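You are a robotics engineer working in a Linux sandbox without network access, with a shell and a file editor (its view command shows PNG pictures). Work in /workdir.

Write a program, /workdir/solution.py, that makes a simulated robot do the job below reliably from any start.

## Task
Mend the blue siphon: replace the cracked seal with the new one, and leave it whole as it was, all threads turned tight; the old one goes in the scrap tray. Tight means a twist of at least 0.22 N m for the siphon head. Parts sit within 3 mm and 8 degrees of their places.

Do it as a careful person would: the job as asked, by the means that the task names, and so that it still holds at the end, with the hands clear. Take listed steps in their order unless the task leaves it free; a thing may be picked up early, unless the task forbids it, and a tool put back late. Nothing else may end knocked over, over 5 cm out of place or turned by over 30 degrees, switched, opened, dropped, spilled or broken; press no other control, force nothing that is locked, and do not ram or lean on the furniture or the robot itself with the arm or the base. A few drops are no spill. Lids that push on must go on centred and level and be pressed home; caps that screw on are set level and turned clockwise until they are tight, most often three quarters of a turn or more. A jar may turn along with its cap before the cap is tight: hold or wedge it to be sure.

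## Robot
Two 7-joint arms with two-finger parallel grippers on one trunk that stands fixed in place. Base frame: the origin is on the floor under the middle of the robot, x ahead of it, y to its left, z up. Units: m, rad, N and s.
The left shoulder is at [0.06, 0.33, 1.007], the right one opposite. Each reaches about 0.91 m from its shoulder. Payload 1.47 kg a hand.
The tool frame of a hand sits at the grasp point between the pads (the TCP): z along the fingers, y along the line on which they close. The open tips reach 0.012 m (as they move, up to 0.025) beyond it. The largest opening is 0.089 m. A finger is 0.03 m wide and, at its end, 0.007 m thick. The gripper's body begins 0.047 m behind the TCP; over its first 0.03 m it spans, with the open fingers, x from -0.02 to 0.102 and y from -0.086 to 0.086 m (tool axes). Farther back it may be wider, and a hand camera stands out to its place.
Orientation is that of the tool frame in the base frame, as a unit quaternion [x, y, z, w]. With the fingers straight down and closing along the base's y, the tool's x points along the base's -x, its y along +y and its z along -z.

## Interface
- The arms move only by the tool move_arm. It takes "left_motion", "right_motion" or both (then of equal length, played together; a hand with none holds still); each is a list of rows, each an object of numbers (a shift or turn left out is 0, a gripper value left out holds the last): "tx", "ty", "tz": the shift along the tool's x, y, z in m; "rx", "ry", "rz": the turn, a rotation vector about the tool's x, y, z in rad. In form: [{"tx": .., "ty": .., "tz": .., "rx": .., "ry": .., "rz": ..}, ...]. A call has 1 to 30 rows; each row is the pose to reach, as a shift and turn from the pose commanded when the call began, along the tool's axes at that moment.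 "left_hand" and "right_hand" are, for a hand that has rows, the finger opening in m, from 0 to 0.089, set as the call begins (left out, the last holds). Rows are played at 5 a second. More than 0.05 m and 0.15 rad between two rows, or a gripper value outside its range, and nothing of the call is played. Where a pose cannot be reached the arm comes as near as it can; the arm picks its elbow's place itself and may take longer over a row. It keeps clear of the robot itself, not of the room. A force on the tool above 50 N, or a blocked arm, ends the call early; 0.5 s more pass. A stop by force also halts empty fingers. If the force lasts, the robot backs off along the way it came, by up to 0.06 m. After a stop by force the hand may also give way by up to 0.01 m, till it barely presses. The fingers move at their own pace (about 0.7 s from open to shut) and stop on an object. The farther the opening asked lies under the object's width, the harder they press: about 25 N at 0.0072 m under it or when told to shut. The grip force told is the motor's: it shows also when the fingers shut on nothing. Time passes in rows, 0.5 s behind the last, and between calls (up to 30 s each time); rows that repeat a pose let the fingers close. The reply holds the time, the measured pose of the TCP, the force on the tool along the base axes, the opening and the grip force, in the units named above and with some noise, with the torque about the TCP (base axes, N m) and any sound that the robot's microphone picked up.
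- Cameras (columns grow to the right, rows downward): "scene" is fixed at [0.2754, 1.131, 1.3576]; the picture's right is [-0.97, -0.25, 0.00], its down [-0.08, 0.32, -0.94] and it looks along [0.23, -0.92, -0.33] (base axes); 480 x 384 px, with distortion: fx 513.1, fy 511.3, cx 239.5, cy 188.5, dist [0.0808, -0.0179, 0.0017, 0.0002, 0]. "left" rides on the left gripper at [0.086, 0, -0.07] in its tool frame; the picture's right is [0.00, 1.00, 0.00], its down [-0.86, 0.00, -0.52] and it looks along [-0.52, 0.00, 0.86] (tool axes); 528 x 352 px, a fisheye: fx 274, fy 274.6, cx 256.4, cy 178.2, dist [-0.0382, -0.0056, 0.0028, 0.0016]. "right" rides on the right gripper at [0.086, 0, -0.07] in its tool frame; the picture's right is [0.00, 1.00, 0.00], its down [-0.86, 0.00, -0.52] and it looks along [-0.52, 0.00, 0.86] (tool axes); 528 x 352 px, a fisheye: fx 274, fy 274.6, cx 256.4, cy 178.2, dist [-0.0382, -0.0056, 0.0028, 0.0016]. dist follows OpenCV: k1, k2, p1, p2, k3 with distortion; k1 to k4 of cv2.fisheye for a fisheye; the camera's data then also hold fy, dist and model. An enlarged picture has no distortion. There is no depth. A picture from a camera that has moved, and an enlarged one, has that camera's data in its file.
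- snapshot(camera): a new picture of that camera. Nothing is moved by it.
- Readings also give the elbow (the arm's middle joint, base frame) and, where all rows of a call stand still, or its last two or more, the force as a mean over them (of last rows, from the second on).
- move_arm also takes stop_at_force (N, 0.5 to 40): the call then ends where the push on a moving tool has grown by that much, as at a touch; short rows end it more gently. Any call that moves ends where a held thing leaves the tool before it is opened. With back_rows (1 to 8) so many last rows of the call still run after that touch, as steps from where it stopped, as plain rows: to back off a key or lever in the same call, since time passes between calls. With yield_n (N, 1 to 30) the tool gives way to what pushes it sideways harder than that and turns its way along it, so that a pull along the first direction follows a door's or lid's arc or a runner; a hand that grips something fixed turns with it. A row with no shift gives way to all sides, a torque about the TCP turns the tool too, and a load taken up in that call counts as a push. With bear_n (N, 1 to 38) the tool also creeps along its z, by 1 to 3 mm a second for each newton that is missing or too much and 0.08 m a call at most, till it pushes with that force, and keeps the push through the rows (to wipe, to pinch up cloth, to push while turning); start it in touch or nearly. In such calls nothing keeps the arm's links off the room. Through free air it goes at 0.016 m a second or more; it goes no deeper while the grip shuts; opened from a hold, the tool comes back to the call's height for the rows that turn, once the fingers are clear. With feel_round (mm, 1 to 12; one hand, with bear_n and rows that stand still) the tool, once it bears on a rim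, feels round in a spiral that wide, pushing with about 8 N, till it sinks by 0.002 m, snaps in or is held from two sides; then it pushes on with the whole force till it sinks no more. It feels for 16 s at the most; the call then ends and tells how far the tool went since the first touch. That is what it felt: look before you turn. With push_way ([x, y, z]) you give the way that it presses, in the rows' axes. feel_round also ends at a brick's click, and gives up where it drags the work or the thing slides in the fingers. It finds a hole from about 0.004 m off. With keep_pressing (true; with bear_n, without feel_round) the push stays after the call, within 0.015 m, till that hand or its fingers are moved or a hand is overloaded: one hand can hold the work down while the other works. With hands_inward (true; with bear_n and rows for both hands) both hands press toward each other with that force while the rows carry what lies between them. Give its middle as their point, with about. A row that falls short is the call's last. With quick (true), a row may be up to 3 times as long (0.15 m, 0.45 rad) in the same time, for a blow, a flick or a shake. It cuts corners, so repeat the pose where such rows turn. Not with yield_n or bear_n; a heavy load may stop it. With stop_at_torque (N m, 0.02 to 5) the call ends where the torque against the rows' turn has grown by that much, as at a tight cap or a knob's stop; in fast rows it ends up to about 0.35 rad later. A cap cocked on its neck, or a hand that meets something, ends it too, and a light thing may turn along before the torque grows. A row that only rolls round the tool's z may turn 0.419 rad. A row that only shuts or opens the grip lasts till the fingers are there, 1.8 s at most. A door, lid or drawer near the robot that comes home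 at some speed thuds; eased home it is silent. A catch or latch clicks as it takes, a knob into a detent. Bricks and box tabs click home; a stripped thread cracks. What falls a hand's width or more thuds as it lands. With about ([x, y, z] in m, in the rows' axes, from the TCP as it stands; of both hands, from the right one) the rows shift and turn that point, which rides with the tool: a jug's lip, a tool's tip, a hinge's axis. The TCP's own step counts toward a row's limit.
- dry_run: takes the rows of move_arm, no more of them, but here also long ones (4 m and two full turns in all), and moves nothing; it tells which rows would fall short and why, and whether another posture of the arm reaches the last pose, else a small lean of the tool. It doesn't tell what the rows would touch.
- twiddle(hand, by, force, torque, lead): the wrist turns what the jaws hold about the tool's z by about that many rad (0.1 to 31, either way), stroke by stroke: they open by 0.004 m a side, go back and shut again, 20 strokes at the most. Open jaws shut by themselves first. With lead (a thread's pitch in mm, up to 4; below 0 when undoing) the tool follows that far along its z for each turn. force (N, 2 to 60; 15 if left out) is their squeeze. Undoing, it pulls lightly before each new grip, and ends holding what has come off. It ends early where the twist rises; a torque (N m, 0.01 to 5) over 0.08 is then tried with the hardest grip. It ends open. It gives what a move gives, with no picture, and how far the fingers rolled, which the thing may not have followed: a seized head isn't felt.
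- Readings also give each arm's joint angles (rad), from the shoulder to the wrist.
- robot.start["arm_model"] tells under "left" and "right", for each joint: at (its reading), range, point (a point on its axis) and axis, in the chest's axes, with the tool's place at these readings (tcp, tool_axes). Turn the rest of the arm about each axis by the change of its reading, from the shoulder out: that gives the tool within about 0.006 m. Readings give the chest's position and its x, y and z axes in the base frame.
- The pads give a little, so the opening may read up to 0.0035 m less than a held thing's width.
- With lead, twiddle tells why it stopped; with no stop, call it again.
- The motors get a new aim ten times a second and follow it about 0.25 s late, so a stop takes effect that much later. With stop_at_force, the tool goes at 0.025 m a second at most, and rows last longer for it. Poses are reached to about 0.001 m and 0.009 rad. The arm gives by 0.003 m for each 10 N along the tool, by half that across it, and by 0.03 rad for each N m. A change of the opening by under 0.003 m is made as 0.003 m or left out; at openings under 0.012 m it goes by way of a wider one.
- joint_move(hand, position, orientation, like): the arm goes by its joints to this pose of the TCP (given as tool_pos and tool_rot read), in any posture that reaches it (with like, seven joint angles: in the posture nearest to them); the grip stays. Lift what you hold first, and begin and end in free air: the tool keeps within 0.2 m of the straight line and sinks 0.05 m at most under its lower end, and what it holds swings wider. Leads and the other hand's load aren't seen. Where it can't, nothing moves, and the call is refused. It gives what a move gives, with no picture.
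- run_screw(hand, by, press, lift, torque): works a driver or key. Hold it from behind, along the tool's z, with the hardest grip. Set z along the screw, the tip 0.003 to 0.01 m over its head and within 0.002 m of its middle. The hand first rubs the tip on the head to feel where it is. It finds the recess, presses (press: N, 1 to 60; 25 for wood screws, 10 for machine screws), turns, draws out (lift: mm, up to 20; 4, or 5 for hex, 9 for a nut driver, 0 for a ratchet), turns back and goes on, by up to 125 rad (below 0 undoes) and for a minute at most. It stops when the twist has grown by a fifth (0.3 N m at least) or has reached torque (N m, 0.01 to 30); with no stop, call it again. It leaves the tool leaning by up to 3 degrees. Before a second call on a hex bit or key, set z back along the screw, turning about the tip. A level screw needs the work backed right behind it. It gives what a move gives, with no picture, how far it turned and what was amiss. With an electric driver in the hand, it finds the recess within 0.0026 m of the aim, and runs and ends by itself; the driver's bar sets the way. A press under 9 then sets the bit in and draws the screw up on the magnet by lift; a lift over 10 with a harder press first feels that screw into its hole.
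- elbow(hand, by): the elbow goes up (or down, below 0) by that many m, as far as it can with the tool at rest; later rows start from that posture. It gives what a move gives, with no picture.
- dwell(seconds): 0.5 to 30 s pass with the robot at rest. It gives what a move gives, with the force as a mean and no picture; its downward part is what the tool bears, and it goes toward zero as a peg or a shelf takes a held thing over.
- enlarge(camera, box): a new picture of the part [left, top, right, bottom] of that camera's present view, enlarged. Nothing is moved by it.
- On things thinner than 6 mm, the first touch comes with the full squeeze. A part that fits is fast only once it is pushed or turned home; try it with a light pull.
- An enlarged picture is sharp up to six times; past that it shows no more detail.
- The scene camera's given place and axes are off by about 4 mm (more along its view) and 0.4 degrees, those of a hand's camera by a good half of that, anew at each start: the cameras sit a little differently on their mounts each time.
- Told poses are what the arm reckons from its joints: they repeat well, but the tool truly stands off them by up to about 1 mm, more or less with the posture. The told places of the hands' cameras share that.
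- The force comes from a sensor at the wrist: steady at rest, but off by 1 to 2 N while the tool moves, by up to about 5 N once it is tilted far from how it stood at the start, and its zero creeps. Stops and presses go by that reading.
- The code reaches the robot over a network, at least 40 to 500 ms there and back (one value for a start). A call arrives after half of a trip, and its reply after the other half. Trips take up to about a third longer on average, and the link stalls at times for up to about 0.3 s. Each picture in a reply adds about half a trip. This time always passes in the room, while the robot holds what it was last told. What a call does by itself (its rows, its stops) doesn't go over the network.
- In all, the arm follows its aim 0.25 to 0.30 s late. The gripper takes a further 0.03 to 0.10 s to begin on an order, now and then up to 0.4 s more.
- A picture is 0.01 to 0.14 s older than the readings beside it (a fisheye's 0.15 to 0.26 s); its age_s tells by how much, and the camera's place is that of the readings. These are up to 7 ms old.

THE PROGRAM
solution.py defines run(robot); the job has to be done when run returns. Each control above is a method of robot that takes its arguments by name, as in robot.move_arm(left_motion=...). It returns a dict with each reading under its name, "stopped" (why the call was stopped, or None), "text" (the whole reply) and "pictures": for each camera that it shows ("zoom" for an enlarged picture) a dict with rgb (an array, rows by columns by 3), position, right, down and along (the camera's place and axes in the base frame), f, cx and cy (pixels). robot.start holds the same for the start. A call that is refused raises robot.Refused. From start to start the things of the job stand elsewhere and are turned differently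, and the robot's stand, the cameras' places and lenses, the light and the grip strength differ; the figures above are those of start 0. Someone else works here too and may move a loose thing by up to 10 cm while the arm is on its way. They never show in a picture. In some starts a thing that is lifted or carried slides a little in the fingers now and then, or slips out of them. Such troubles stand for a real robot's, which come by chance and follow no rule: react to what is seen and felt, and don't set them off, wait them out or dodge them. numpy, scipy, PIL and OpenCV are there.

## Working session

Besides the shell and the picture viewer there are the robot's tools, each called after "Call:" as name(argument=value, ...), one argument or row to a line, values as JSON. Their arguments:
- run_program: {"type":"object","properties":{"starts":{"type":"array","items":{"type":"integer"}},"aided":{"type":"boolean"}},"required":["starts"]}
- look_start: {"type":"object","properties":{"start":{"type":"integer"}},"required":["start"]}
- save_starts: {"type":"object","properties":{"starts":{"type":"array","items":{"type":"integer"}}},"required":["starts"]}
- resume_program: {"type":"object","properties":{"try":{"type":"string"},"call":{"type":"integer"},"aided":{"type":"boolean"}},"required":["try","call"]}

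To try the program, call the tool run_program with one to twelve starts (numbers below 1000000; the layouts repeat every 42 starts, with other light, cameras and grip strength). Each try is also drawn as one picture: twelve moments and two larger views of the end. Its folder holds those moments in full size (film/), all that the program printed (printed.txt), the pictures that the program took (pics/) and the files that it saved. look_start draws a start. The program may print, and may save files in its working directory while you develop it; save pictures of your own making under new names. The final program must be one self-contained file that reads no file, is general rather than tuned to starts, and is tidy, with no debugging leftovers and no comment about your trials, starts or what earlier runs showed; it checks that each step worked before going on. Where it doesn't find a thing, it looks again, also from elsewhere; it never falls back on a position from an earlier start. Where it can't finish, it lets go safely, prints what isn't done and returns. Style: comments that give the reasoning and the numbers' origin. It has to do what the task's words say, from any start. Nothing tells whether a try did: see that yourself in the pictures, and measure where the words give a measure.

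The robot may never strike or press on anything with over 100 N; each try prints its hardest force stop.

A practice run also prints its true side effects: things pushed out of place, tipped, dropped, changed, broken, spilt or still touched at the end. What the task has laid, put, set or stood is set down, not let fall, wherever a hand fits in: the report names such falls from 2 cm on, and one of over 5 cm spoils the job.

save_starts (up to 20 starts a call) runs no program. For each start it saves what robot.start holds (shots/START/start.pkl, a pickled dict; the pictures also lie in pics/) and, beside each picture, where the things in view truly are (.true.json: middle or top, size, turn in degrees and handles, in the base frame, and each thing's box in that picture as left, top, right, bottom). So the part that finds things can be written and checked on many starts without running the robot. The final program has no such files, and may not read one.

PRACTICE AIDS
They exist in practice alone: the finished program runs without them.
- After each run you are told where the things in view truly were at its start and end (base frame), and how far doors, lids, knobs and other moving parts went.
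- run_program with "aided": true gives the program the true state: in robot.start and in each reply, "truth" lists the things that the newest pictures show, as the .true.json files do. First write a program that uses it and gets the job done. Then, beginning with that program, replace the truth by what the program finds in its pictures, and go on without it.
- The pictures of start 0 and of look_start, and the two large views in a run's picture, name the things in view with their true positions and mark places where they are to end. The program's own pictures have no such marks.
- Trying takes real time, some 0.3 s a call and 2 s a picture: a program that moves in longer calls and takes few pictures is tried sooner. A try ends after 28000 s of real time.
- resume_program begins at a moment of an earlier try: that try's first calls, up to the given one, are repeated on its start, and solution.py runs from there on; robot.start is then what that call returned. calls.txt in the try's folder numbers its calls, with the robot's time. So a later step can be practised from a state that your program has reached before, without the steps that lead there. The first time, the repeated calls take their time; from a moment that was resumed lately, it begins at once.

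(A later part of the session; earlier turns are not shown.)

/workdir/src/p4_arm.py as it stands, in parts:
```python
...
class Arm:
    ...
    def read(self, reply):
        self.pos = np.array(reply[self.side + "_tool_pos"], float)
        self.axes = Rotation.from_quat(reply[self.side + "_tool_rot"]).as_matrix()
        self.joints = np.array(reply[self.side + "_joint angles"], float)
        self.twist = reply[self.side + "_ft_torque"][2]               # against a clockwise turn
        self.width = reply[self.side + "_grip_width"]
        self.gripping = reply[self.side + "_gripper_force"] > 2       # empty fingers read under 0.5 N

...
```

View /workdir/runs/075_start177/film.png

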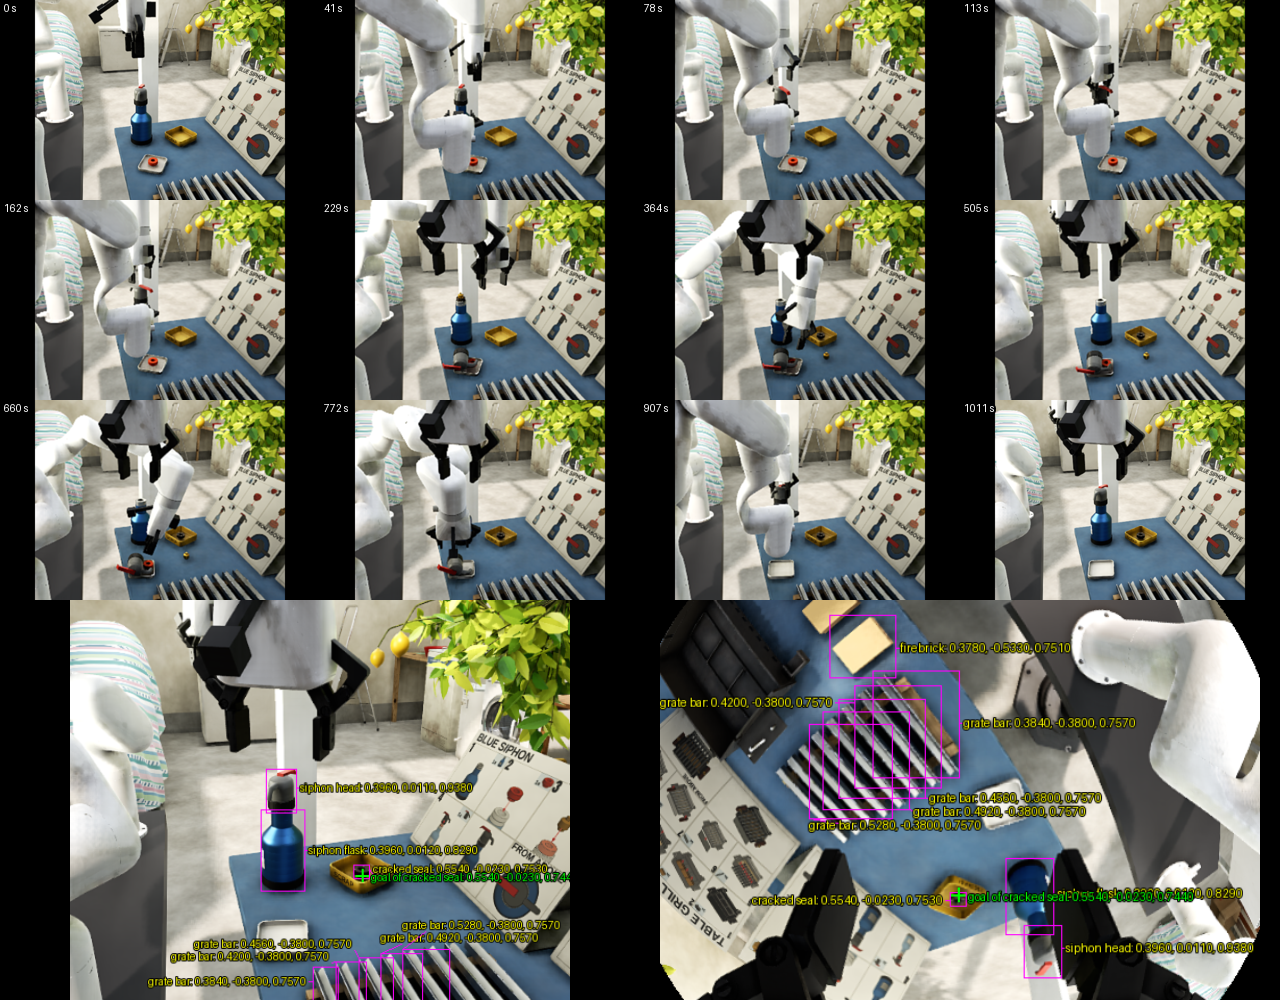

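```bash
cd /workdir && ls runs/075_start185 runs/075_start185/film | head -60; cat runs/075_start185/printed.txt; sed -n 1,400p runs/075_start185/moves.txt | awk '$1>=272 && $1<=337' | cut -c1-175
```

```text
runs/075_start185:
calls.txt
film
film.png
log.txt
looks.json
moves.txt
pics
printed.txt
solution.py
state_0.pkl
state_115.pkl
state_138.pkl
state_170.pkl
state_214.pkl
state_242.pkl

runs/075_start185/film:
00_0s.png
01_26s.png
02_61s.png
03_86s.png
04_110s.png
05_140s.png
06_200s.png
07_251s.png
08_317s.png
09_393s.png
10_542s.png
11_614s.png
The siphon is mended.
272 t465.9 l n1 [0.6021, -0.0474, 1.0196] yaw -103.6 tilt 0.0 F[-0.1, -0.1, -1.0] T[0.02, -0.03, -0.01] w0.0489 17.0 q[0.785, 0.824, -0.442, 0.73, 0.319, 1.635, 1.831] el[0.25
273 t467.3 l n4 [0.6143, 0.0071, 1.0202] yaw -73.2 tilt 0.0 F[-0.3, 0.0, -0.5] T[0.01, -0.03, 0.0] w0.0489 16.7 q[0.838, 0.719, -0.599, 0.956, 0.382, 1.562, 2.224] el[0.2329, 
274 t469.8 l n9 [0.6145, 0.0071, 0.9803] yaw -73.3 tilt -0.1 F[0.1, -0.2, -0.8] T[0.04, 0.0, 0.0] w0.0489 16.2 q[0.878, 0.702, -0.597, 1.108, 0.375, 1.435, 2.208] el[0.2249, 0
275 t472.2 l n5 [0.6141, 0.0067, 0.9665] yaw -73.3 tilt 0.0 F[-0.3, 0.1, -0.9] T[-0.01, -0.05, -0.01] w0.0489 16.3 q[0.888, 0.702, -0.593, 1.15, 0.377, 1.396, 2.204] el[0.2231
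276 t475.3 l n23 [0.6142, 0.0064, 0.9555] yaw -73.2 tilt 0.1 F[0.3, 0.1, -3.1] T[-0.02, -0.02, 0.03] w0.0489 16.5 q[0.892, 0.705, -0.592, 1.176, 0.379, 1.37, 2.203] el[0.223, 
277 t476.7 l n4 [0.6148, 0.007, 0.957] yaw -73.2 tilt 0.1 F[-0.7, -0.3, -0.7] T[-0.01, 0.01, 0.0] w0.0489 28.0 q[0.888, 0.707, -0.592, 1.169, 0.379, 1.375, 2.201] el[0.2241, 0
278 t478.9 l n8 [0.6143, 0.0065, 0.9555] yaw -85.1 tilt 0.2 F[-1.1, -0.4, 3.6] T[0.04, 0.05, 0.03] w0.0489 27.2 q[0.876, 0.693, -0.555, 1.185, 0.347, 1.354, 2.009] el[0.223, 0
279 t483.4 l n19 [0.6142, 0.0072, 0.9545] yaw 124.6 tilt -0.1 F[-3.4, 2.2, 5.0] T[0.11, 0.07, 0.02] w0.0489 27.6 q[0.571, 0.634, -0.068, 1.192, 0.047, 1.323, -0.464] el[0.2429
280 t487.7 l n18 [0.6148, 0.0068, 0.9533] yaw -18.3 tilt 0.1 F[-1.6, 0.1, 4.7] T[0.19, -0.12, 0.0] w0.0489 27.7 q[0.314, 0.658, 0.337, 1.189, -0.211, 1.332, -2.826] el[0.262, 
281 t489.9 l n4 [0.6146, 0.0067, 0.9533] yaw -18.3 tilt 0.0 F[-0.2, 0.1, 0.3] T[0.0, -0.03, 0.0] w0.0765 0.1 q[0.314, 0.656, 0.337, 1.19, -0.213, 1.332, -2.826] el[0.262, 0.24
282 t491.4 l n4 [0.6147, 0.0065, 1.0095] yaw -18.4 tilt 0.3 F[0.0, 0.0, -0.2] T[0.0, -0.01, -0.01] w0.0759 0.0 q[0.333, 0.672, 0.344, 1.002, -0.206, 1.503, -2.84] el[0.2628, 0
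283 t492.2 l n1 [0.6147, 0.0067, 1.0112] yaw -18.4 tilt 0.3 F[-0.1, 0.2, 0.0] T[-0.02, -0.02, -0.01] w0.0765 0.0 q[0.335, 0.672, 0.344, 0.997, -0.206, 1.506, -2.84] el[0.2632,
284 t495.3 l n12 [0.6142, 0.0069, 1.0109] yaw 75.5 tilt 0.0 F[0.0, 0.1, 0.3] T[-0.01, -0.01, -0.01] w0.0765 0.1 q[0.469, 0.646, 0.101, 1.011, -0.061, 1.489, -1.267] el[0.2522,
285 t498.3 l n11 [0.6141, 0.0065, 1.0118] yaw 161.6 tilt 0.1 F[-0.2, 0.0, -0.2] T[0.01, -0.04, -0.01] w0.0765 0.1 q[0.597, 0.642, -0.119, 1.016, 0.07, 1.485, 0.175] el[0.243, 
286 t500.6 l n8 [0.6138, 0.0068, 0.9706] yaw 161.5 tilt 0.0 F[-0.2, -0.1, 0.0] T[0.02, -0.03, 0.0] w0.0765 0.0 q[0.602, 0.628, -0.115, 1.157, 0.068, 1.36, 0.171] el[0.24, 0.21
287 t502.3 l n5 [0.6137, 0.0058, 0.951] yaw 161.5 tilt -0.0 F[-0.3, 0.0, 0.0] T[0.01, -0.06, 0.0] w0.0765 0.0 q[0.604, 0.632, -0.113, 1.206, 0.068, 1.307, 0.173] el[0.2409, 0.
288 t504.1 l n4 [0.6142, 0.0066, 0.9527] yaw 161.6 tilt 0.2 F[1.5, 2.0, 2.5] T[0.15, -0.05, 0.03] w0.0489 25.6 q[0.604, 0.628, -0.113, 1.206, 0.066, 1.307, 0.173] el[0.24, 0.2
289 t507.1 l n12 [0.6138, 0.0064, 0.9522] yaw 68.0 tilt 0.2 F[-1.5, 2.0, 2.9] T[0.0, 0.03, 0.04] w0.0489 25.4 q[0.436, 0.634, 0.143, 1.204, -0.086, 1.311, -1.384] el[0.2519, 0
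290 t510.0 l n11 [0.6137, 0.0069, 0.9513] yaw -18.3 tilt 0.1 F[-2.6, 3.6, 3.7] T[0.13, 0.06, 0.04] w0.0489 25.1 q[0.293, 0.656, 0.367, 1.203, -0.229, 1.325, -2.815] el[0.2628,
291 t512.7 l n4 [0.6134, 0.0072, 0.9512] yaw -18.4 tilt 0.0 F[-0.1, -0.1, 0.1] T[0.02, -0.02, 0.0] w0.0765 0.1 q[0.29, 0.653, 0.368, 1.21, -0.227, 1.319, -2.817] el[0.262, 0.2
292 t513.9 l n3 [0.6133, 0.0062, 1.0101] yaw -18.4 tilt 0.1 F[-0.1, 0.1, -0.4] T[-0.01, -0.04, -0.01] w0.0765 0.1 q[0.318, 0.667, 0.374, 1.016, -0.227, 1.497, -2.829] el[0.262
293 t514.7 l n1 [0.6147, 0.006, 1.0104] yaw -18.4 tilt 0.0 F[-0.1, 0.0, 0.0] T[0.0, -0.02, 0.0] w0.0765 0.0 q[0.321, 0.674, 0.372, 1.002, -0.229, 1.503, -2.829] el[0.2639, 0.2
294 t517.8 l n12 [0.6142, 0.0065, 1.0107] yaw 75.9 tilt 0.1 F[0.0, 0.4, 0.6] T[-0.06, 0.0, 0.0] w0.0765 0.0 q[0.454, 0.646, 0.127, 1.012, -0.075, 1.487, -1.255] el[0.253, 0.22
295 t520.6 l n11 [0.6146, 0.0065, 1.0105] yaw 161.9 tilt 0.0 F[-0.3, 0.1, 0.4] T[-0.01, -0.05, -0.01] w0.0765 0.1 q[0.581, 0.642, -0.094, 1.019, 0.059, 1.48, 0.185] el[0.2439,
296 t523.0 l n9 [0.6138, 0.006, 0.9707] yaw 161.8 tilt 0.0 F[-0.2, 0.1, 0.1] T[-0.01, -0.04, 0.0] w0.0765 0.0 q[0.586, 0.627, -0.091, 1.159, 0.058, 1.356, 0.182] el[0.2409, 0.
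297 t524.8 l n5 [0.6138, 0.0064, 0.9504] yaw 161.8 tilt 0.3 F[0.0, -0.2, 0.7] T[0.04, 0.0, 0.0] w0.0765 0.1 q[0.59, 0.625, -0.091, 1.218, 0.051, 1.297, 0.185] el[0.24, 0.215, 
298 t526.4 l n4 [0.614, 0.007, 0.9511] yaw 161.8 tilt 0.4 F[-0.1, 1.5, 2.8] T[0.0, -0.03, 0.04] w0.0489 28.0 q[0.59, 0.623, -0.091, 1.22, 0.051, 1.295, 0.185] el[0.24, 0.215, 
299 t529.5 l n12 [0.614, 0.0065, 0.9506] yaw 67.6 tilt -0.1 F[-0.6, 1.4, 2.9] T[0.0, -0.01, 0.04] w0.0489 27.8 q[0.426, 0.632, 0.159, 1.211, -0.098, 1.306, -1.382] el[0.2521, 
300 t532.3 l n11 [0.6139, 0.0068, 0.9498] yaw -18.3 tilt 0.1 F[-2.4, 2.3, 3.2] T[0.13, -0.08, 0.03] w0.0489 27.8 q[0.257, 0.667, 0.424, 1.203, -0.265, 1.328, -2.796] el[0.2659
301 t534.1 l n4 [0.6145, 0.0062, 0.949] yaw -18.4 tilt 0.1 F[-0.2, 0.0, -0.1] T[0.01, -0.03, 0.0] w0.0765 0.0 q[0.258, 0.67, 0.424, 1.201, -0.265, 1.326, -2.798] el[0.2671, 0.
302 t535.4 l n3 [0.614, 0.0065, 1.0087] yaw -18.4 tilt 0.1 F[-0.3, 0.1, 0.2] T[0.0, -0.07, -0.02] w0.0765 0.0 q[0.288, 0.677, 0.429, 1.014, -0.264, 1.501, -2.812] el[0.2662, 0
303 t536.2 l n1 [0.6141, 0.0067, 1.0088] yaw -18.4 tilt 0.1 F[-0.4, 0.0, 0.1] T[0.01, -0.08, -0.01] w0.0765 0.1 q[0.288, 0.677, 0.429, 1.012, -0.264, 1.503, -2.813] el[0.2662,
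304 t539.3 l n12 [0.6144, 0.0059, 1.0085] yaw 75.6 tilt 0.1 F[-0.1, 0.0, 0.2] T[0.0, -0.02, 0.0] w0.0765 0.0 q[0.426, 0.653, 0.178, 1.014, -0.106, 1.484, -1.243] el[0.255, 0.2
305 t542.1 l n11 [0.6142, 0.0059, 1.0086] yaw 162.1 tilt 0.0 F[0.0, 0.2, 0.4] T[-0.03, -0.01, -0.01] w0.0765 0.0 q[0.557, 0.644, -0.049, 1.019, 0.03, 1.478, 0.201] el[0.246, 0
306 t544.4 l n8 [0.6139, 0.0065, 0.968] yaw 161.8 tilt 0.0 F[-0.4, 0.2, 0.1] T[-0.02, -0.06, 0.0] w0.0765 0.0 q[0.59, 0.628, -0.096, 1.162, 0.058, 1.353, 0.182] el[0.2411, 0.2
307 t546.0 l n5 [0.6139, 0.0063, 0.949] yaw 161.8 tilt 0.0 F[0.2, 0.2, 0.5] T[-0.03, 0.02, 0.0] w0.0765 0.0 q[0.59, 0.632, -0.094, 1.211, 0.058, 1.3, 0.182] el[0.242, 0.2138, 
308 t547.9 l n4 [0.6142, 0.007, 0.9499] yaw 161.8 tilt 0.1 F[-0.2, 2.4, 3.1] T[-0.04, -0.03, 0.04] w0.0489 25.5 q[0.59, 0.628, -0.094, 1.213, 0.058, 1.3, 0.182] el[0.241, 0.21
309 t550.9 l n12 [0.614, 0.0064, 0.9491] yaw 67.6 tilt 0.0 F[-1.7, 2.2, 3.1] T[0.03, 0.07, 0.02] w0.0489 25.5 q[0.4, 0.639, 0.199, 1.208, -0.122, 1.307, -1.37] el[0.2551, 0.23
310 t553.8 l n11 [0.6138, 0.0066, 0.9484] yaw -18.8 tilt 0.2 F[-2.3, 3.3, 2.9] T[-0.1, 0.05, 0.04] w0.0489 25.6 q[0.236, 0.677, 0.463, 1.201, -0.293, 1.332, -2.789] el[0.269, 
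311 t555.8 l n4 [0.6135, 0.0068, 0.9483] yaw -18.8 tilt 0.1 F[0.0, -0.1, 0.3] T[0.02, -0.01, 0.0] w0.0765 0.1 q[0.234, 0.674, 0.463, 1.208, -0.293, 1.326, -2.791] el[0.268, 0.
312 t557.3 l n4 [0.6139, 0.0061, 1.0064] yaw -18.3 tilt 0.0 F[-0.2, 0.0, 0.0] T[0.0, -0.04, -0.01] w0.0765 0.0 q[0.267, 0.681, 0.466, 1.025, -0.288, 1.494, -2.798] el[0.2671, 
313 t558.1 l n1 [0.6142, 0.0061, 1.0071] yaw -18.3 tilt -0.1 F[-0.1, 0.1, 0.2] T[-0.01, -0.02, -0.01] w0.0765 0.1 q[0.269, 0.681, 0.466, 1.021, -0.288, 1.496, -2.798] el[0.267
314 t561.1 l n12 [0.6138, 0.0066, 1.0076] yaw 75.5 tilt 0.0 F[-0.1, -0.1, 0.0] T[0.01, -0.02, 0.0] w0.0765 0.0 q[0.407, 0.651, 0.213, 1.023, -0.127, 1.484, -1.236] el[0.2557, 
315 t564.1 l n11 [0.6141, 0.0062, 1.0075] yaw 161.5 tilt 0.0 F[-0.1, 0.0, 0.1] T[0.0, -0.03, 0.0] w0.0765 0.1 q[0.536, 0.641, -0.016, 1.028, 0.012, 1.473, 0.201] el[0.2471, 0.
316 t566.4 l n8 [0.614, 0.0064, 0.9678] yaw 161.4 tilt 0.0 F[-0.1, 0.0, 0.2] T[0.01, -0.02, 0.0] w0.0765 0.1 q[0.536, 0.625, -0.012, 1.166, 0.012, 1.349, 0.197] el[0.244, 0.22
317 t568.0 l n5 [0.6143, 0.0068, 0.9469] yaw 161.8 tilt 0.1 F[0.0, 0.1, 0.2] T[-0.01, -0.01, -0.01] w0.0765 0.1 q[0.539, 0.628, -0.016, 1.222, 0.005, 1.29, 0.209] el[0.2441, 0
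318 t569.9 l n4 [0.6143, 0.0067, 0.9482] yaw 161.9 tilt 0.3 F[0.1, 0.5, 2.7] T[-0.03, -0.05, 0.02] w0.0489 28.1 q[0.539, 0.627, -0.016, 1.222, 0.005, 1.29, 0.208] el[0.244, 0.
319 t572.9 l n12 [0.6135, 0.0063, 0.9473] yaw 67.6 tilt -0.2 F[0.4, 1.0, 2.8] T[-0.02, -0.04, 0.04] w0.0489 27.9 q[0.353, 0.641, 0.272, 1.223, -0.171, 1.299, -1.346] el[0.2569
320 t575.8 l n11 [0.6137, 0.0065, 0.9468] yaw -18.6 tilt 0.0 F[-2.2, 2.8, 3.5] T[0.04, 0.03, 0.04] w0.0489 27.5 q[0.192, 0.688, 0.532, 1.21, -0.339, 1.332, -2.765] el[0.272, 0
321 t578.5 l n4 [0.6131, 0.0069, 0.947] yaw -18.6 tilt 0.0 F[0.0, 0.2, -0.1] T[-0.02, -0.01, -0.01] w0.0765 0.1 q[0.188, 0.684, 0.532, 1.218, -0.337, 1.325, -2.766] el[0.271, 
322 t579.9 l n4 [0.6137, 0.0059, 1.0052] yaw -18.2 tilt 0.1 F[0.3, 0.1, -0.2] T[0.0, 0.03, -0.01] w0.0759 0.1 q[0.232, 0.693, 0.532, 1.026, -0.33, 1.499, -2.777] el[0.2701, 0.
323 t580.8 l n1 [0.6141, 0.0061, 1.0059] yaw -18.2 tilt 0.0 F[-0.2, 0.1, -0.1] T[-0.01, -0.03, -0.01] w0.0765 0.1 q[0.232, 0.693, 0.532, 1.025, -0.33, 1.501, -2.777] el[0.2701
324 t583.8 l n12 [0.6139, 0.0064, 1.0067] yaw 75.6 tilt -0.2 F[-0.3, 0.0, 0.3] T[0.01, -0.04, 0.0] w0.0765 0.0 q[0.372, 0.653, 0.272, 1.028, -0.166, 1.48, -1.215] el[0.2581, 0
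325 t586.7 l n11 [0.6136, 0.0063, 1.006] yaw 161.6 tilt -0.1 F[-0.4, 0.0, -0.3] T[0.02, -0.06, 0.0] w0.0765 0.0 q[0.506, 0.642, 0.04, 1.03, -0.023, 1.473, 0.218] el[0.249, 0.2
326 t589.2 l n9 [0.6143, 0.0067, 0.9664] yaw 161.6 tilt -0.1 F[-0.1, -0.2, 0.4] T[0.05, -0.02, -0.01] w0.0765 0.0 q[0.503, 0.63, 0.04, 1.162, -0.024, 1.351, 0.218] el[0.247, 0
327 t590.8 l n5 [0.6143, 0.0066, 0.9454] yaw 161.6 tilt -0.1 F[-0.2, 0.0, 0.3] T[0.01, -0.04, 0.0] w0.0765 0.1 q[0.501, 0.634, 0.042, 1.218, -0.024, 1.293, 0.22] el[0.248, 0.2
328 t592.7 l n4 [0.6143, 0.0064, 0.9469] yaw 161.6 tilt 0.2 F[-0.7, 2.1, 3.1] T[-0.01, -0.12, 0.02] w0.0489 25.2 q[0.504, 0.628, 0.038, 1.222, -0.03, 1.29, 0.223] el[0.247, 0.
329 t593.9 l n3 [0.6141, 0.0062, 0.9467] yaw 137.9 tilt 0.2 F[0.3, 1.1, 2.7] T[0.04, -0.01, -0.04] w0.0489 25.2 q[0.457, 0.627, 0.112, 1.227, -0.072, 1.286, -0.168] el[0.2501,
330 t595.1 l n3 [0.6138, 0.0061, 0.9465] yaw 114.5 tilt 0.2 F[0.1, 0.8, 2.8] T[0.02, -0.02, 0.14] w0.0489 25.5 q[0.408, 0.63, 0.182, 1.23, -0.113, 1.285, -0.553] el[0.253, 0.2
331 t596.4 l n3 [0.6139, 0.0063, 0.9464] yaw 98.8 tilt 0.0 F[0.1, 0.4, 3.2] T[0.0, -0.01, 0.4] w0.0489 25.9 q[0.379, 0.635, 0.229, 1.227, -0.143, 1.292, -0.815] el[0.2552, 0.2
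332 t598.0 l n4 [0.614, 0.0065, 0.9455] yaw 98.2 tilt 0.0 F[0.0, 0.3, 0.1] T[-0.03, 0.0, 0.0] w0.0765 0.0 q[0.379, 0.635, 0.23, 1.229, -0.145, 1.288, -0.824] el[0.256, 0.239, 
333 t599.2 l n3 [0.6138, 0.0057, 1.0052] yaw 98.2 tilt 0.0 F[-0.2, 0.2, 0.0] T[-0.02, -0.04, 0.0] w0.0765 0.0 q[0.394, 0.644, 0.234, 1.045, -0.143, 1.464, -0.831] el[0.255, 0.
334 t601.1 r n4 [0.6138, 0.0042, 0.8851] yaw 76.4 tilt -90.2 F[-1.0, -0.8, 0.6] T[-0.07, 0.02, -0.13] w0.0744 0.0 q[0.443, 0.698, -0.258, 1.918, 2.068, 1.461, 0.552] el[0.2709
335 t602.7 r n5 [0.5921, -0.0828, 0.8843] yaw 76.3 tilt -90.1 F[-0.8, -1.1, 0.5] T[-0.06, 0.01, -0.07] w0.0744 0.0 q[0.321, 0.635, -0.321, 2.051, 1.923, 1.597, 0.511] el[0.268
336 t604.2 r n4 [0.5657, -0.1907, 0.9637] yaw 76.3 tilt -90.0 F[-1.2, -0.6, 0.8] T[-0.1, 0.03, -0.15] w0.0744 0.0 q[0.222, 0.412, -0.485, 2.162, 1.689, 1.719, 0.621] el[0.2209
337 t607.4 r n12 [0.3103, -0.4012, 1.1501] yaw 54.9 tilt -0.5 F[-0.7, 0.0, 0.3] T[0.01, -0.1, -0.01] w0.0744 0.0 q[-0.162, -0.682, -0.07, 2.098, -0.037, 1.721, 1.962] el[-0.08
```

```bash
cd /workdir && cat > t38.py <<'EOF'
import glob, re, sys, ast
rows=[]
for d in sorted(glob.glob('runs/06[4-9]_start*')+glob.glob('runs/07[0-9]_start*')):
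    try: L=open(d+'/log.txt').read().splitlines(); M=open(d+'/moves.txt').read().splitlines()
    except: continue
    ends=[i for i,l in enumerate(L) if 'screw_head_down -> True' in l]
    if not ends: continue
    i=ends[-1]; lh=L[i-1]; n=int(lh.split()[0]); und=int(lh.split()[-1])
    so=[l for l in L[:i] if 'set_head_on -> True' in l][-1]; n0=int(so.split()[0])
    taps=[l.split()[-1] for l in L[:i] if ' tap ' in l and n0-4<=int(l.split()[0])<=n0]
    mv={int(m.split()[0]):m for m in M}
    def T(k): return ast.literal_eval(re.search(r'T(\[[^\]]*\])',mv[k]).group(1))[2]
    def F(k): return ast.literal_eval(re.search(r'F(\[[^\]]*\])',mv[k]).group(1))[2]
    def z(k): return ast.literal_eval(re.search(r'(\[[^\]]*\])',mv[k]).group(1))[2]
    def yw(k): return float(re.search(r'yaw (\S+)',mv[k]).group(1))
    tw=[T(k) for k in range(n-5,n-1) if k in mv]
    at31=und+(tw[-1]-0.31)/0.0135
    print(d[5:], 'undone',und,'tw',tw[-3:],'at.31 %.0f'%at31,'taps',taps,'z',[round(z(k)*1000,1) for k in (n0-1,n0,n0+1,n0+2)],'F',[F(k) for k in (n0-1,n0,n0+1,n0+2)])
EOF
python3 t38.py
```

```text
064_start125 undone -4 tw [0.03, 0.04, 0.38] at.31 1 taps ['-0.00'] z [954.6, 954.6, 954.5, 953.1] F [-0.3, 0.0, 4.0, 4.2]
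064_start126 undone 0 tw [0.07, 0.18, 0.38] at.31 5 taps ['0.10'] z [955.2, 955.3, 955.2, 953.9] F [0.2, 0.1, 4.3, 2.9]
064_start127 undone 0 tw [0.03, 0.2, 0.37] at.31 4 taps ['5.90', '0.20'] z [955.5, 955.5, 955.4, 954.6] F [0.5, 0.0, 3.7, 4.7]
064_start128 undone 1 tw [0.0, 0.05, 0.33] at.31 2 taps ['6.60', '1.20'] z [957.1, 957.0, 957.0, 955.5] F [6.9, 6.9, 4.4, 4.3]
064_start129 undone -3 tw [0.03, 0.16, 0.39] at.31 3 taps ['5.80', '0.20'] z [955.1, 955.1, 955.0, 953.9] F [0.8, 0.4, 3.8, 3.1]
064_start130 undone 0 tw [0.04, 0.19, 0.37] at.31 4 taps ['6.40', '0.30'] z [954.9, 955.0, 954.9, 954.1] F [0.8, 0.4, 5.5, 5.7]
064_start131 undone 0 tw [0.03, 0.21, 0.38] at.31 5 taps ['6.10', '0.70'] z [955.4, 955.4, 955.3, 954.1] F [0.4, 0.4, 4.4, 4.0]
064_start133 undone -2 tw [0.04, 0.18, 0.36] at.31 2 taps ['5.60', '-0.10'] z [956.1, 956.1, 956.0, 955.6] F [0.7, 0.5, 3.8, 3.8]
064_start134 undone -3 tw [0.02, 0.15, 0.37] at.31 1 taps ['6.10', '0.20'] z [954.9, 954.9, 954.8, 953.7] F [0.5, -0.4, 2.9, 2.8]
064_start135 undone -2 tw [0.05, 0.17, 0.37] at.31 2 taps ['6.40', '0.30'] z [955.2, 955.3, 955.2, 954.1] F [0.6, 0.8, 4.5, 3.4]
064_start136 undone 1 tw [-0.01, 0.03, 0.36] at.31 5 taps ['6.10', '0.20'] z [955.2, 955.2, 955.1, 953.9] F [0.6, -0.1, 4.2, 5.0]
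065_start1007 undone -2 tw [0.01, 0.13, 0.36] at.31 2 taps ['6.80', '0.70'] z [955.7, 955.7, 955.5, 954.4] F [0.6, 0.3, 3.7, 6.6]
065_start1009 undone -2 tw [0.02, 0.19, 0.36] at.31 2 taps ['6.40', '0.30'] z [955.0, 955.0, 954.9, 954.3] F [0.7, 0.5, 3.9, 4.1]
066_start137 undone 1 tw [0.03, 0.1, 0.35] at.31 4 taps ['0.60'] z [955.6, 955.6, 955.5, 954.2] F [-2.1, -0.8, 3.5, 4.1]
066_start138 undone -2 tw [0.05, 0.17, 0.4] at.31 5 taps ['5.60', '-0.10'] z [955.0, 955.0, 954.8, 954.2] F [0.0, 0.0, 3.4, 3.0]
066_start139 undone -6 tw [0.17, 0.29, 0.41] at.31 1 taps ['6.10', '-0.10'] z [954.4, 954.5, 954.4, 953.6] F [5.5, 5.2, 3.9, 3.9]
066_start140 undone -1 tw [0.02, 0.19, 0.4] at.31 6 taps ['0.10'] z [955.1, 955.2, 955.0, 953.9] F [-0.5, 0.3, 4.4, 4.7]
066_start141 undone -5 tw [0.04, 0.14, 0.39] at.31 1 taps ['2.00'] z [956.6, 956.6, 956.6, 956.3] F [0.6, 1.2, 4.5, 3.6]
066_start143 undone 0 tw [-0.02, 0.03, 0.36] at.31 4 taps ['6.40', '0.20'] z [955.1, 955.1, 955.0, 953.9] F [0.6, 0.4, 3.0, 3.5]
066_start144 undone -2 tw [0.04, 0.17, 0.36] at.31 2 taps ['-0.50'] z [954.0, 954.2, 954.1, 953.2] F [0.0, 1.0, 3.7, 3.5]
066_start145 undone -4 tw [0.03, 0.26, 0.37] at.31 0 taps ['6.10', '0.00'] z [954.9, 954.9, 954.8, 954.1] F [0.6, 0.3, 3.4, 6.6]
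066_start146 undone -1 tw [0.05, 0.18, 0.37] at.31 3 taps ['6.00', '0.30'] z [955.3, 955.3, 955.2, 954.7] F [0.9, 0.6, 4.3, 4.6]
066_start147 undone -3 tw [0.2, 0.31, 0.4] at.31 4 taps ['0.10'] z [955.1, 955.2, 955.1, 954.1] F [0.5, 0.5, 3.7, 4.2]
066_start148 undone -2 tw [0.06, 0.16, 0.37] at.31 2 taps ['6.40', '0.20'] z [955.1, 955.1, 954.9, 954.3] F [1.2, 0.4, 3.9, 5.0]
067_start132 undone -2 tw [0.0, 0.19, 0.34] at.31 0 taps ['6.30', '0.30'] z [954.7, 954.7, 954.7, 954.4] F [-0.2, -0.2, 3.4, 3.5]
067_start142 undone -1 tw [0.0, 0.21, 0.37] at.31 3 taps ['8.30', '1.90'] z [956.9, 956.9, 956.8, 955.8] F [0.4, 0.2, 4.1, 5.4]
067_start149 undone -13 tw [0.29, 0.24, 0.33] at.31 -12 taps ['5.90', '-0.20'] z [954.6, 954.6, 954.5, 953.7] F [0.4, 0.1, 5.4, 6.1]
067_start150 undone -4 tw [0.03, 0.15, 0.35] at.31 -1 taps ['2.50'] z [957.9, 957.9, 957.8, 956.9] F [-1.7, -2.4, 3.0, 4.8]
067_start152 undone -1 tw [0.03, 0.2, 0.34] at.31 1 taps ['6.80', '0.50'] z [955.8, 955.9, 955.7, 954.6] F [0.4, -0.4, 4.8, 4.2]
067_start153 undone -4 tw [0.0, 0.17, 0.36] at.31 -0 taps ['6.20', '-0.20'] z [954.8, 954.9, 954.8, 953.9] F [1.5, 1.1, 3.7, 3.9]
067_start154 undone -3 tw [0.05, 0.15, 0.4] at.31 4 taps ['6.10', '0.20'] z [955.3, 955.3, 955.2, 954.2] F [0.2, 0.2, 5.1, 4.9]
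068_start151 undone -4 tw [0.02, 0.14, 0.39] at.31 2 taps ['0.30'] z [955.3, 955.4, 955.3, 954.0] F [0.1, 0.4, 3.4, 3.9]
068_start155 undone -4 tw [0.05, 0.15, 0.36] at.31 -0 taps ['0.40'] z [955.1, 955.1, 955.0, 954.5] F [0.0, -0.3, 4.8, 4.2]
068_start156 undone 1 tw [0.06, 0.2, 0.37] at.31 5 taps ['6.00', '0.00'] z [954.9, 954.9, 954.8, 954.0] F [1.1, 0.5, 5.2, 3.2]
068_start158 undone 0 tw [0.05, 0.2, 0.35] at.31 3 taps ['6.10', '0.30'] z [954.9, 954.9, 954.8, 954.6] F [0.7, 0.3, 5.5, 5.0]
068_start160 undone -1 tw [0.05, 0.18, 0.35] at.31 2 taps ['0.30'] z [955.2, 955.4, 955.2, 954.3] F [-0.6, -0.5, 4.1, 4.7]
068_start161 undone -1 tw [0.05, 0.18, 0.39] at.31 5 taps ['6.10', '0.30'] z [954.9, 954.9, 954.9, 954.3] F [0.0, -0.3, 4.0, 3.4]
068_start162 undone -3 tw [0.03, 0.09, 0.41] at.31 4 taps ['-0.10'] z [955.8, 955.8, 955.7, 954.5] F [1.6, 2.2, 4.1, 3.5]
068_start163 undone -5 tw [0.01, 0.13, 0.37] at.31 -1 taps ['0.30'] z [955.0, 955.1, 954.9, 954.2] F [0.8, 0.3, 4.8, 4.4]
068_start164 undone 0 tw [0.05, 0.19, 0.34] at.31 2 taps ['0.00'] z [955.0, 955.1, 954.9, 954.3] F [0.6, -0.1, 3.8, 3.5]
068_start165 undone -1 tw [0.04, 0.18, 0.38] at.31 4 taps ['0.40'] z [955.2, 955.1, 955.0, 953.9] F [0.2, 0.0, 4.8, 6.1]
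069_start157 undone -3 tw [0.04, 0.11, 0.32] at.31 -2 taps ['6.20', '0.20'] z [954.7, 954.7, 954.6, 953.7] F [0.7, 0.3, 3.5, 3.6]
069_start159 undone -6 tw [0.17, 0.31, 0.36] at.31 -2 taps ['5.80', '-0.20'] z [954.1, 954.2, 954.1, 953.5] F [0.5, 0.4, 4.1, 4.0]
069_start166 undone -4 tw [0.0, 0.19, 0.36] at.31 -0 taps ['6.50', '-0.10'] z [955.0, 955.0, 954.9, 954.0] F [0.0, -0.3, 2.6, 2.7]
069_start167 undone 2 tw [-0.01, 0.12, 0.35] at.31 5 taps ['6.50', '0.10'] z [954.8, 954.9, 954.8, 953.9] F [0.2, 0.6, 5.9, 3.2]
069_start168 undone -1 tw [0.05, 0.19, 0.35] at.31 2 taps ['0.70'] z [956.1, 956.1, 956.0, 954.9] F [0.2, 0.1, 3.1, 3.2]
069_start169 undone -6 tw [0.02, 0.11, 0.39] at.31 -0 taps ['5.80', '0.10'] z [954.9, 955.0, 954.9, 954.6] F [6.7, 6.8, 4.4, 4.9]
069_start170 undone -1 tw [-0.06, 0.04, 0.35] at.31 2 taps ['5.80', '0.40'] z [955.3, 955.3, 955.2, 953.9] F [5.7, 7.3, 3.3, 3.7]
069_start172 undone -1 tw [0.04, 0.18, 0.38] at.31 4 taps ['6.20', '0.30'] z [955.2, 955.2, 955.1, 954.9] F [1.2, 0.6, 3.9, 4.3]
069_start174 undone -3 tw [-0.01, 0.19, 0.36] at.31 1 taps ['-0.00'] z [955.5, 955.6, 955.4, 955.2] F [1.0, 0.5, 5.4, 4.7]
069_start175 undone -2 tw [0.05, 0.17, 0.36] at.31 2 taps ['6.00', '0.30'] z [955.1, 955.1, 955.0, 954.2] F [0.2, 0.0, 3.6, 2.9]
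075_start176 undone -4 tw [0.02, 0.18, 0.35] at.31 -1 taps ['6.40', '0.30'] z [955.6, 955.6, 955.5, 954.8] F [0.7, -0.4, 4.4, 4.9]
075_start177 undone -2 tw [0.01, 0.16, 0.4] at.31 5 taps ['10.80', '4.50'] z [959.3, 959.3, 959.2, 958.2] F [-1.0, -0.7, 4.6, 4.2]
075_start178 undone 0 tw [0.01, 0.04, 0.35] at.31 3 taps ['0.00'] z [955.0, 955.0, 954.9, 954.0] F [0.8, 0.8, 4.5, 5.5]
075_start179 undone -1 tw [-0.01, 0.07, 0.4] at.31 6 taps ['6.60', '0.40'] z [955.1, 955.2, 955.1, 953.8] F [0.3, -0.1, 3.6, 4.0]
075_start180 undone 0 tw [0.03, 0.2, 0.37] at.31 4 taps ['0.10'] z [955.0, 955.0, 954.9, 954.0] F [0.6, 0.6, 3.7, 4.3]
075_start181 undone -2 tw [-0.04, 0.19, 0.35] at.31 1 taps ['6.70', '0.20'] z [954.9, 954.9, 954.8, 953.8] F [0.8, 0.2, 3.9, 3.7]
075_start182 undone -2 tw [0.05, 0.17, 0.37] at.31 2 taps ['6.10', '0.70'] z [955.5, 955.6, 955.7, 954.7] F [8.2, 8.2, 3.0, 5.0]
075_start183 undone -1 tw [0.04, 0.16, 0.42] at.31 7 taps ['6.40', '0.00'] z [955.0, 955.0, 955.0, 954.9] F [-0.1, -0.3, 3.6, 3.0]
075_start184 undone -3 tw [-0.01, 0.18, 0.38] at.31 2 taps ['6.20', '-0.10'] z [955.0, 955.1, 955.0, 953.9] F [0.4, 0.2, 3.5, 3.4]
075_start185 undone -15 tw [-0.04, 0.14, 0.4] at.31 -8 taps ['0.50'] z [955.5, 957.0, 955.5, 954.5] F [-3.1, -0.7, 3.6, 5.0]
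075_start186 undone 2 tw [0.05, 0.21, 0.34] at.31 4 taps ['0.50'] z [955.6, 955.6, 955.4, 954.5] F [0.4, 0.0, 3.8, 4.2]
075_start187 undone -1 tw [0.03, 0.29, 0.33] at.31 0 taps ['0.20'] z [955.3, 955.3, 955.2, 954.3] F [-1.9, -2.5, 3.6, 3.6]
```

```bash
cd /workdir && awk '$1>=459 && $1<=497' runs/075_start177/moves.txt | cut -c1-135; awk '$1>=547' runs/075_start177/moves.txt | cut -c1-135; ls runs/075_start177/pics | tail -22
```

```text
460 t806.6 l n5 [0.4994, -0.2228, 0.8577] yaw -130.5 tilt -0.1 F[-0.1, -0.9, -1.1] T[0.14, -0.04, 0.0] w0.0755 0.0 q[0.937, 1.045, -0.0
463 t811.0 l n5 [0.535, -0.1809, 0.8424] yaw -90.6 tilt -0.0 F[-0.2, -1.1, -0.9] T[0.16, -0.05, 0.0] w0.0755 0.0 q[0.922, 0.991, -0.206
466 t815.0 l n9 [0.5338, -0.1819, 0.8015] yaw -90.6 tilt -0.0 F[0.3, -0.7, -0.4] T[0.1, 0.0, 0.01] w0.0755 0.0 q[0.925, 1.031, -0.201, 
467 t816.7 l n5 [0.5343, -0.1815, 0.7823] yaw -90.6 tilt -0.0 F[-0.1, -1.2, -0.4] T[0.17, -0.04, 0.01] w0.0755 0.1 q[0.925, 1.056, -0.1
468 t818.7 l n4 [0.5345, -0.1812, 0.7828] yaw -90.2 tilt 0.0 F[-0.2, -1.3, -0.8] T[0.18, 0.0, 0.01] w0.0488 18.2 q[0.927, 1.052, -0.201
469 t820.3 l n5 [0.5341, -0.1809, 0.7941] yaw -90.2 tilt 0.0 F[-0.2, -1.3, -2.3] T[0.19, -0.06, 0.01] w0.0488 18.1 q[0.929, 1.035, -0.2
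470 t821.9 l n4 [0.5345, -0.1805, 0.8276] yaw -90.2 tilt 0.0 F[-0.1, -1.0, -1.7] T[0.15, -0.04, 0.0] w0.0488 17.6 q[0.925, 0.997, -0.20
471 t824.2 l n8 [0.5145, -0.1601, 1.0056] yaw -90.6 tilt -0.2 F[-0.2, -1.5, -1.4] T[0.24, -0.05, 0.01] w0.0488 17.7 q[0.909, 0.836, -0.
472 t827.6 l n13 [0.4684, -0.0498, 1.0054] yaw 165.6 tilt -0.4 F[0.0, -1.3, -1.6] T[0.19, -0.02, 0.01] w0.0485 16.6 q[0.733, 0.284, 0.0
473 t830.8 l n13 [0.4215, 0.0601, 1.0062] yaw 61.8 tilt -0.1 F[0.0, -0.9, -1.6] T[0.14, -0.02, 0.0] w0.0485 16.4 q[0.581, -0.086, 0.059
476 t835.4 r n12 [0.3449, -0.1835, 0.9652] yaw 75.6 tilt -90.4 F[-0.5, -2.2, -1.4] T[0.18, -0.02, -0.01] w0.0747 0.1 q[-0.438, -0.22, 0
477 t836.9 r n4 [0.3711, -0.0774, 0.8852] yaw 75.8 tilt -90.2 F[-1.1, -2.6, -2.0] T[0.23, -0.02, -0.09] w0.0747 0.0 q[-0.19, 0.199, 0.2
478 t837.7 l n1 [0.4216, 0.0602, 1.0058] yaw 61.3 tilt -0.1 F[-0.2, -0.8, -2.1] T[0.12, -0.04, 0.01] w0.0481 15.0 q[0.581, -0.086, 0.05
481 t840.3 r n1 [0.3773, -0.0583, 0.8851] yaw 75.5 tilt -90.0 F[-1.2, -2.3, -1.4] T[0.15, -0.01, -0.12] w0.0747 0.1 q[-0.152, 0.213, 0.
482 t843.9 r n15 [0.3951, 0.0098, 0.8847] yaw 75.5 tilt -90.0 F[-1.0, -2.2, -1.8] T[0.21, -0.03, -0.08] w0.0747 0.0 q[-0.03, 0.295, 0.3
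483 t845.7 r n4 [0.3952, 0.0096, 0.8847] yaw 75.5 tilt -90.0 F[-0.4, -2.1, -1.5] T[0.25, -0.04, -0.09] w0.0414 21.4 q[-0.03, 0.293, 0.3
484 t846.5 l n1 [0.4218, 0.0614, 1.0065] yaw 61.3 tilt -0.1 F[-0.1, -0.8, -1.8] T[0.13, -0.04, 0.01] w0.0481 15.7 q[0.579, -0.087, 0.05
487 t849.1 l n1 [0.4216, 0.0606, 1.0198] yaw 61.3 tilt -0.2 F[-0.2, -0.8, -1.8] T[0.13, -0.06, 0.02] w0.0481 16.5 q[0.579, -0.093, 0.05
488 t850.3 l n3 [0.3948, 0.0126, 1.0197] yaw 61.4 tilt -0.1 F[-0.1, -0.7, -2.2] T[0.11, -0.04, 0.03] w0.0481 15.7 q[0.63, -0.058, 0.126
489 t852.7 l n9 [0.3957, 0.0117, 0.9795] yaw 61.4 tilt 0.1 F[0.0, -1.3, -1.9] T[0.21, -0.03, 0.02] w0.0481 15.5 q[0.628, -0.031, 0.131,
490 t854.3 l n5 [0.3951, 0.0118, 0.9656] yaw 61.4 tilt -0.1 F[-0.3, -0.8, -1.7] T[0.15, -0.08, 0.02] w0.0481 16.1 q[0.627, -0.023, 0.13
491 t855.7 l n23 [0.3951, 0.0118, 0.9656] yaw 61.4 tilt -0.1 F[-0.5, -1.0, -0.8] T[0.16, -0.1, 0.02] w0.0481 16.0 q[0.627, -0.023, 0.13
492 t859.9 l n3 [0.3963, 0.0115, 0.9593] yaw 61.8 tilt 0.4 F[-0.6, -1.2, -1.0] T[0.09, -0.08, -0.02] w0.0485 15.7 q[0.623, -0.01, 0.131
493 t861.3 l n4 [0.3962, 0.0115, 0.9593] yaw 61.8 tilt 0.4 F[-0.3, -1.1, -0.7] T[0.15, 0.0, -0.04] w0.0485 22.2 q[0.623, -0.01, 0.133, 
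494 t863.5 l n8 [0.3961, 0.0113, 0.9592] yaw 49.9 tilt 0.3 F[-2.2, 0.6, 4.6] T[0.21, 0.01, 0.06] w0.0485 22.8 q[0.621, -0.009, 0.134, 2
495 t866.4 l n11 [0.396, 0.0114, 0.9582] yaw -31.4 tilt 0.0 F[-2.2, 0.1, 4.2] T[0.19, 0.06, 0.06] w0.0485 23.0 q[0.614, -0.01, 0.143, 2
496 t868.6 l n4 [0.3959, 0.0115, 0.9583] yaw -31.4 tilt 0.0 F[-0.3, -1.1, -0.7] T[0.17, -0.07, 0.01] w0.0762 0.0 q[0.614, -0.012, 0.145
497 t870.0 l n4 [0.396, 0.0116, 1.0158] yaw -31.4 tilt -0.1 F[-0.2, -0.7, -1.1] T[0.12, -0.06, 0.0] w0.0762 0.1 q[0.609, -0.051, 0.147,
547 t976.6 l n4 [0.3964, 0.0111, 1.0065] yaw -31.3 tilt 0.0 F[0.0, -0.8, -1.0] T[0.11, -0.03, 0.01] w0.0762 0.1 q[0.283, -0.051, 0.466,
548 t977.4 l n1 [0.396, 0.0113, 1.0057] yaw -31.3 tilt 0.0 F[-0.1, -0.6, -1.1] T[0.08, -0.03, 0.01] w0.0762 0.0 q[0.283, -0.049, 0.466,
549 t980.4 l n12 [0.3957, 0.0116, 1.0056] yaw 62.7 tilt -0.1 F[-0.1, -0.8, -1.0] T[0.12, -0.04, 0.01] w0.0762 0.0 q[0.255, -0.049, 0.49
550 t983.2 l n11 [0.3962, 0.0117, 1.0061] yaw 148.5 tilt -0.0 F[0.1, -0.8, -1.1] T[0.12, -0.02, 0.01] w0.0762 0.0 q[0.229, -0.052, 0.51
551 t985.4 l n8 [0.3956, 0.0117, 0.9656] yaw 148.3 tilt -0.0 F[0.1, -0.6, -0.9] T[0.09, 0.0, 0.01] w0.0762 0.0 q[0.234, -0.021, 0.522, 
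552 t987.0 l n5 [0.3959, 0.0106, 0.946] yaw 148.3 tilt 0.0 F[0.1, -0.7, -0.9] T[0.09, 0.0, 0.01] w0.0762 0.1 q[0.237, 0.002, 0.524, 2.1
553 t988.9 l n4 [0.3961, 0.0114, 0.9465] yaw 148.4 tilt 0.0 F[0.8, -0.2, 0.8] T[0.04, 0.02, 0.04] w0.0481 18.4 q[0.236, 0.0, 0.522, 2.1
554 t990.7 l n6 [0.396, 0.0114, 0.9461] yaw 102.3 tilt 0.0 F[0.3, -0.8, -1.0] T[0.08, 0.02, 0.01] w0.0481 18.4 q[0.241, 0.0, 0.517, 2.1
555 t991.9 l n3 [0.3962, 0.0116, 0.946] yaw 80.4 tilt -0.0 F[-0.4, -1.1, -1.1] T[0.12, -0.03, 0.16] w0.0481 18.4 q[0.243, 0.0, 0.515, 2
556 t992.9 l n2 [0.3963, 0.0117, 0.9459] yaw 66.1 tilt -0.0 F[0.2, -1.6, -1.4] T[0.14, 0.03, 0.4] w0.0481 18.4 q[0.244, 0.0, 0.513, 2.1
557 t994.5 l n4 [0.3963, 0.0117, 0.9459] yaw 65.6 tilt -0.0 F[0.1, -0.8, -1.2] T[0.11, 0.01, 0.0] w0.0762 0.1 q[0.244, 0.0, 0.513, 2.10
558 t995.9 l n4 [0.3959, 0.012, 1.0057] yaw 65.6 tilt -0.0 F[0.3, -0.7, -1.4] T[0.1, 0.03, 0.01] w0.0762 0.0 q[0.243, -0.054, 0.504, 1.
559 t997.8 r n4 [0.3947, 0.0096, 0.8847] yaw 75.7 tilt -90.0 F[-1.1, -1.6, -1.4] T[0.18, -0.02, -0.12] w0.0751 0.1 q[-0.03, 0.295, 0.39
560 t999.4 r n5 [0.3725, -0.0788, 0.8842] yaw 75.7 tilt -90.0 F[-0.9, -1.8, -1.2] T[0.15, 0.0, -0.09] w0.0751 0.1 q[-0.188, 0.199, 0.24
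561 t1000.8 r n4 [0.3449, -0.1847, 0.9645] yaw 75.5 tilt -90.0 F[-1.2, -1.8, -1.0] T[0.13, 0.0, -0.15] w0.0751 0.1 q[-0.424, -0.225, 0.
562 t1003.8 r n12 [0.311, -0.4003, 1.1503] yaw 55.1 tilt -0.1 F[-0.4, 1.3, 0.5] T[-0.19, -0.07, -0.02] w0.0751 0.1 q[-0.841, -0.731, 0.
563 t1007.4 l n15 [0.3532, 0.2061, 1.0773] yaw -174.7 tilt 0.1 F[0.4, -0.9, -1.3] T[0.13, 0.03, 0.02] w0.0762 0.0 q[-0.154, -0.607, 0.3
564 t1011.0 l n15 [0.3099, 0.4005, 1.1498] yaw -55.0 tilt -0.4 F[0.5, -0.8, -1.3] T[0.12, 0.06, 0.01] w0.0762 0.2 q[-0.862, -0.744, 0.3
477_zoom.json
477_zoom.png
482_zoom.json
482_zoom.png
487_zoom.json
487_zoom.png
490_zoom.json
490_zoom.png
494_zoom.json
494_zoom.png
511_zoom.json
511_zoom.png
514_zoom.json
514_zoom.png
517_zoom.json
517_zoom.png
528_zoom.json
528_zoom.png
533_zoom.json
533_zoom.png
539_zoom.json
539_zoom.png
```

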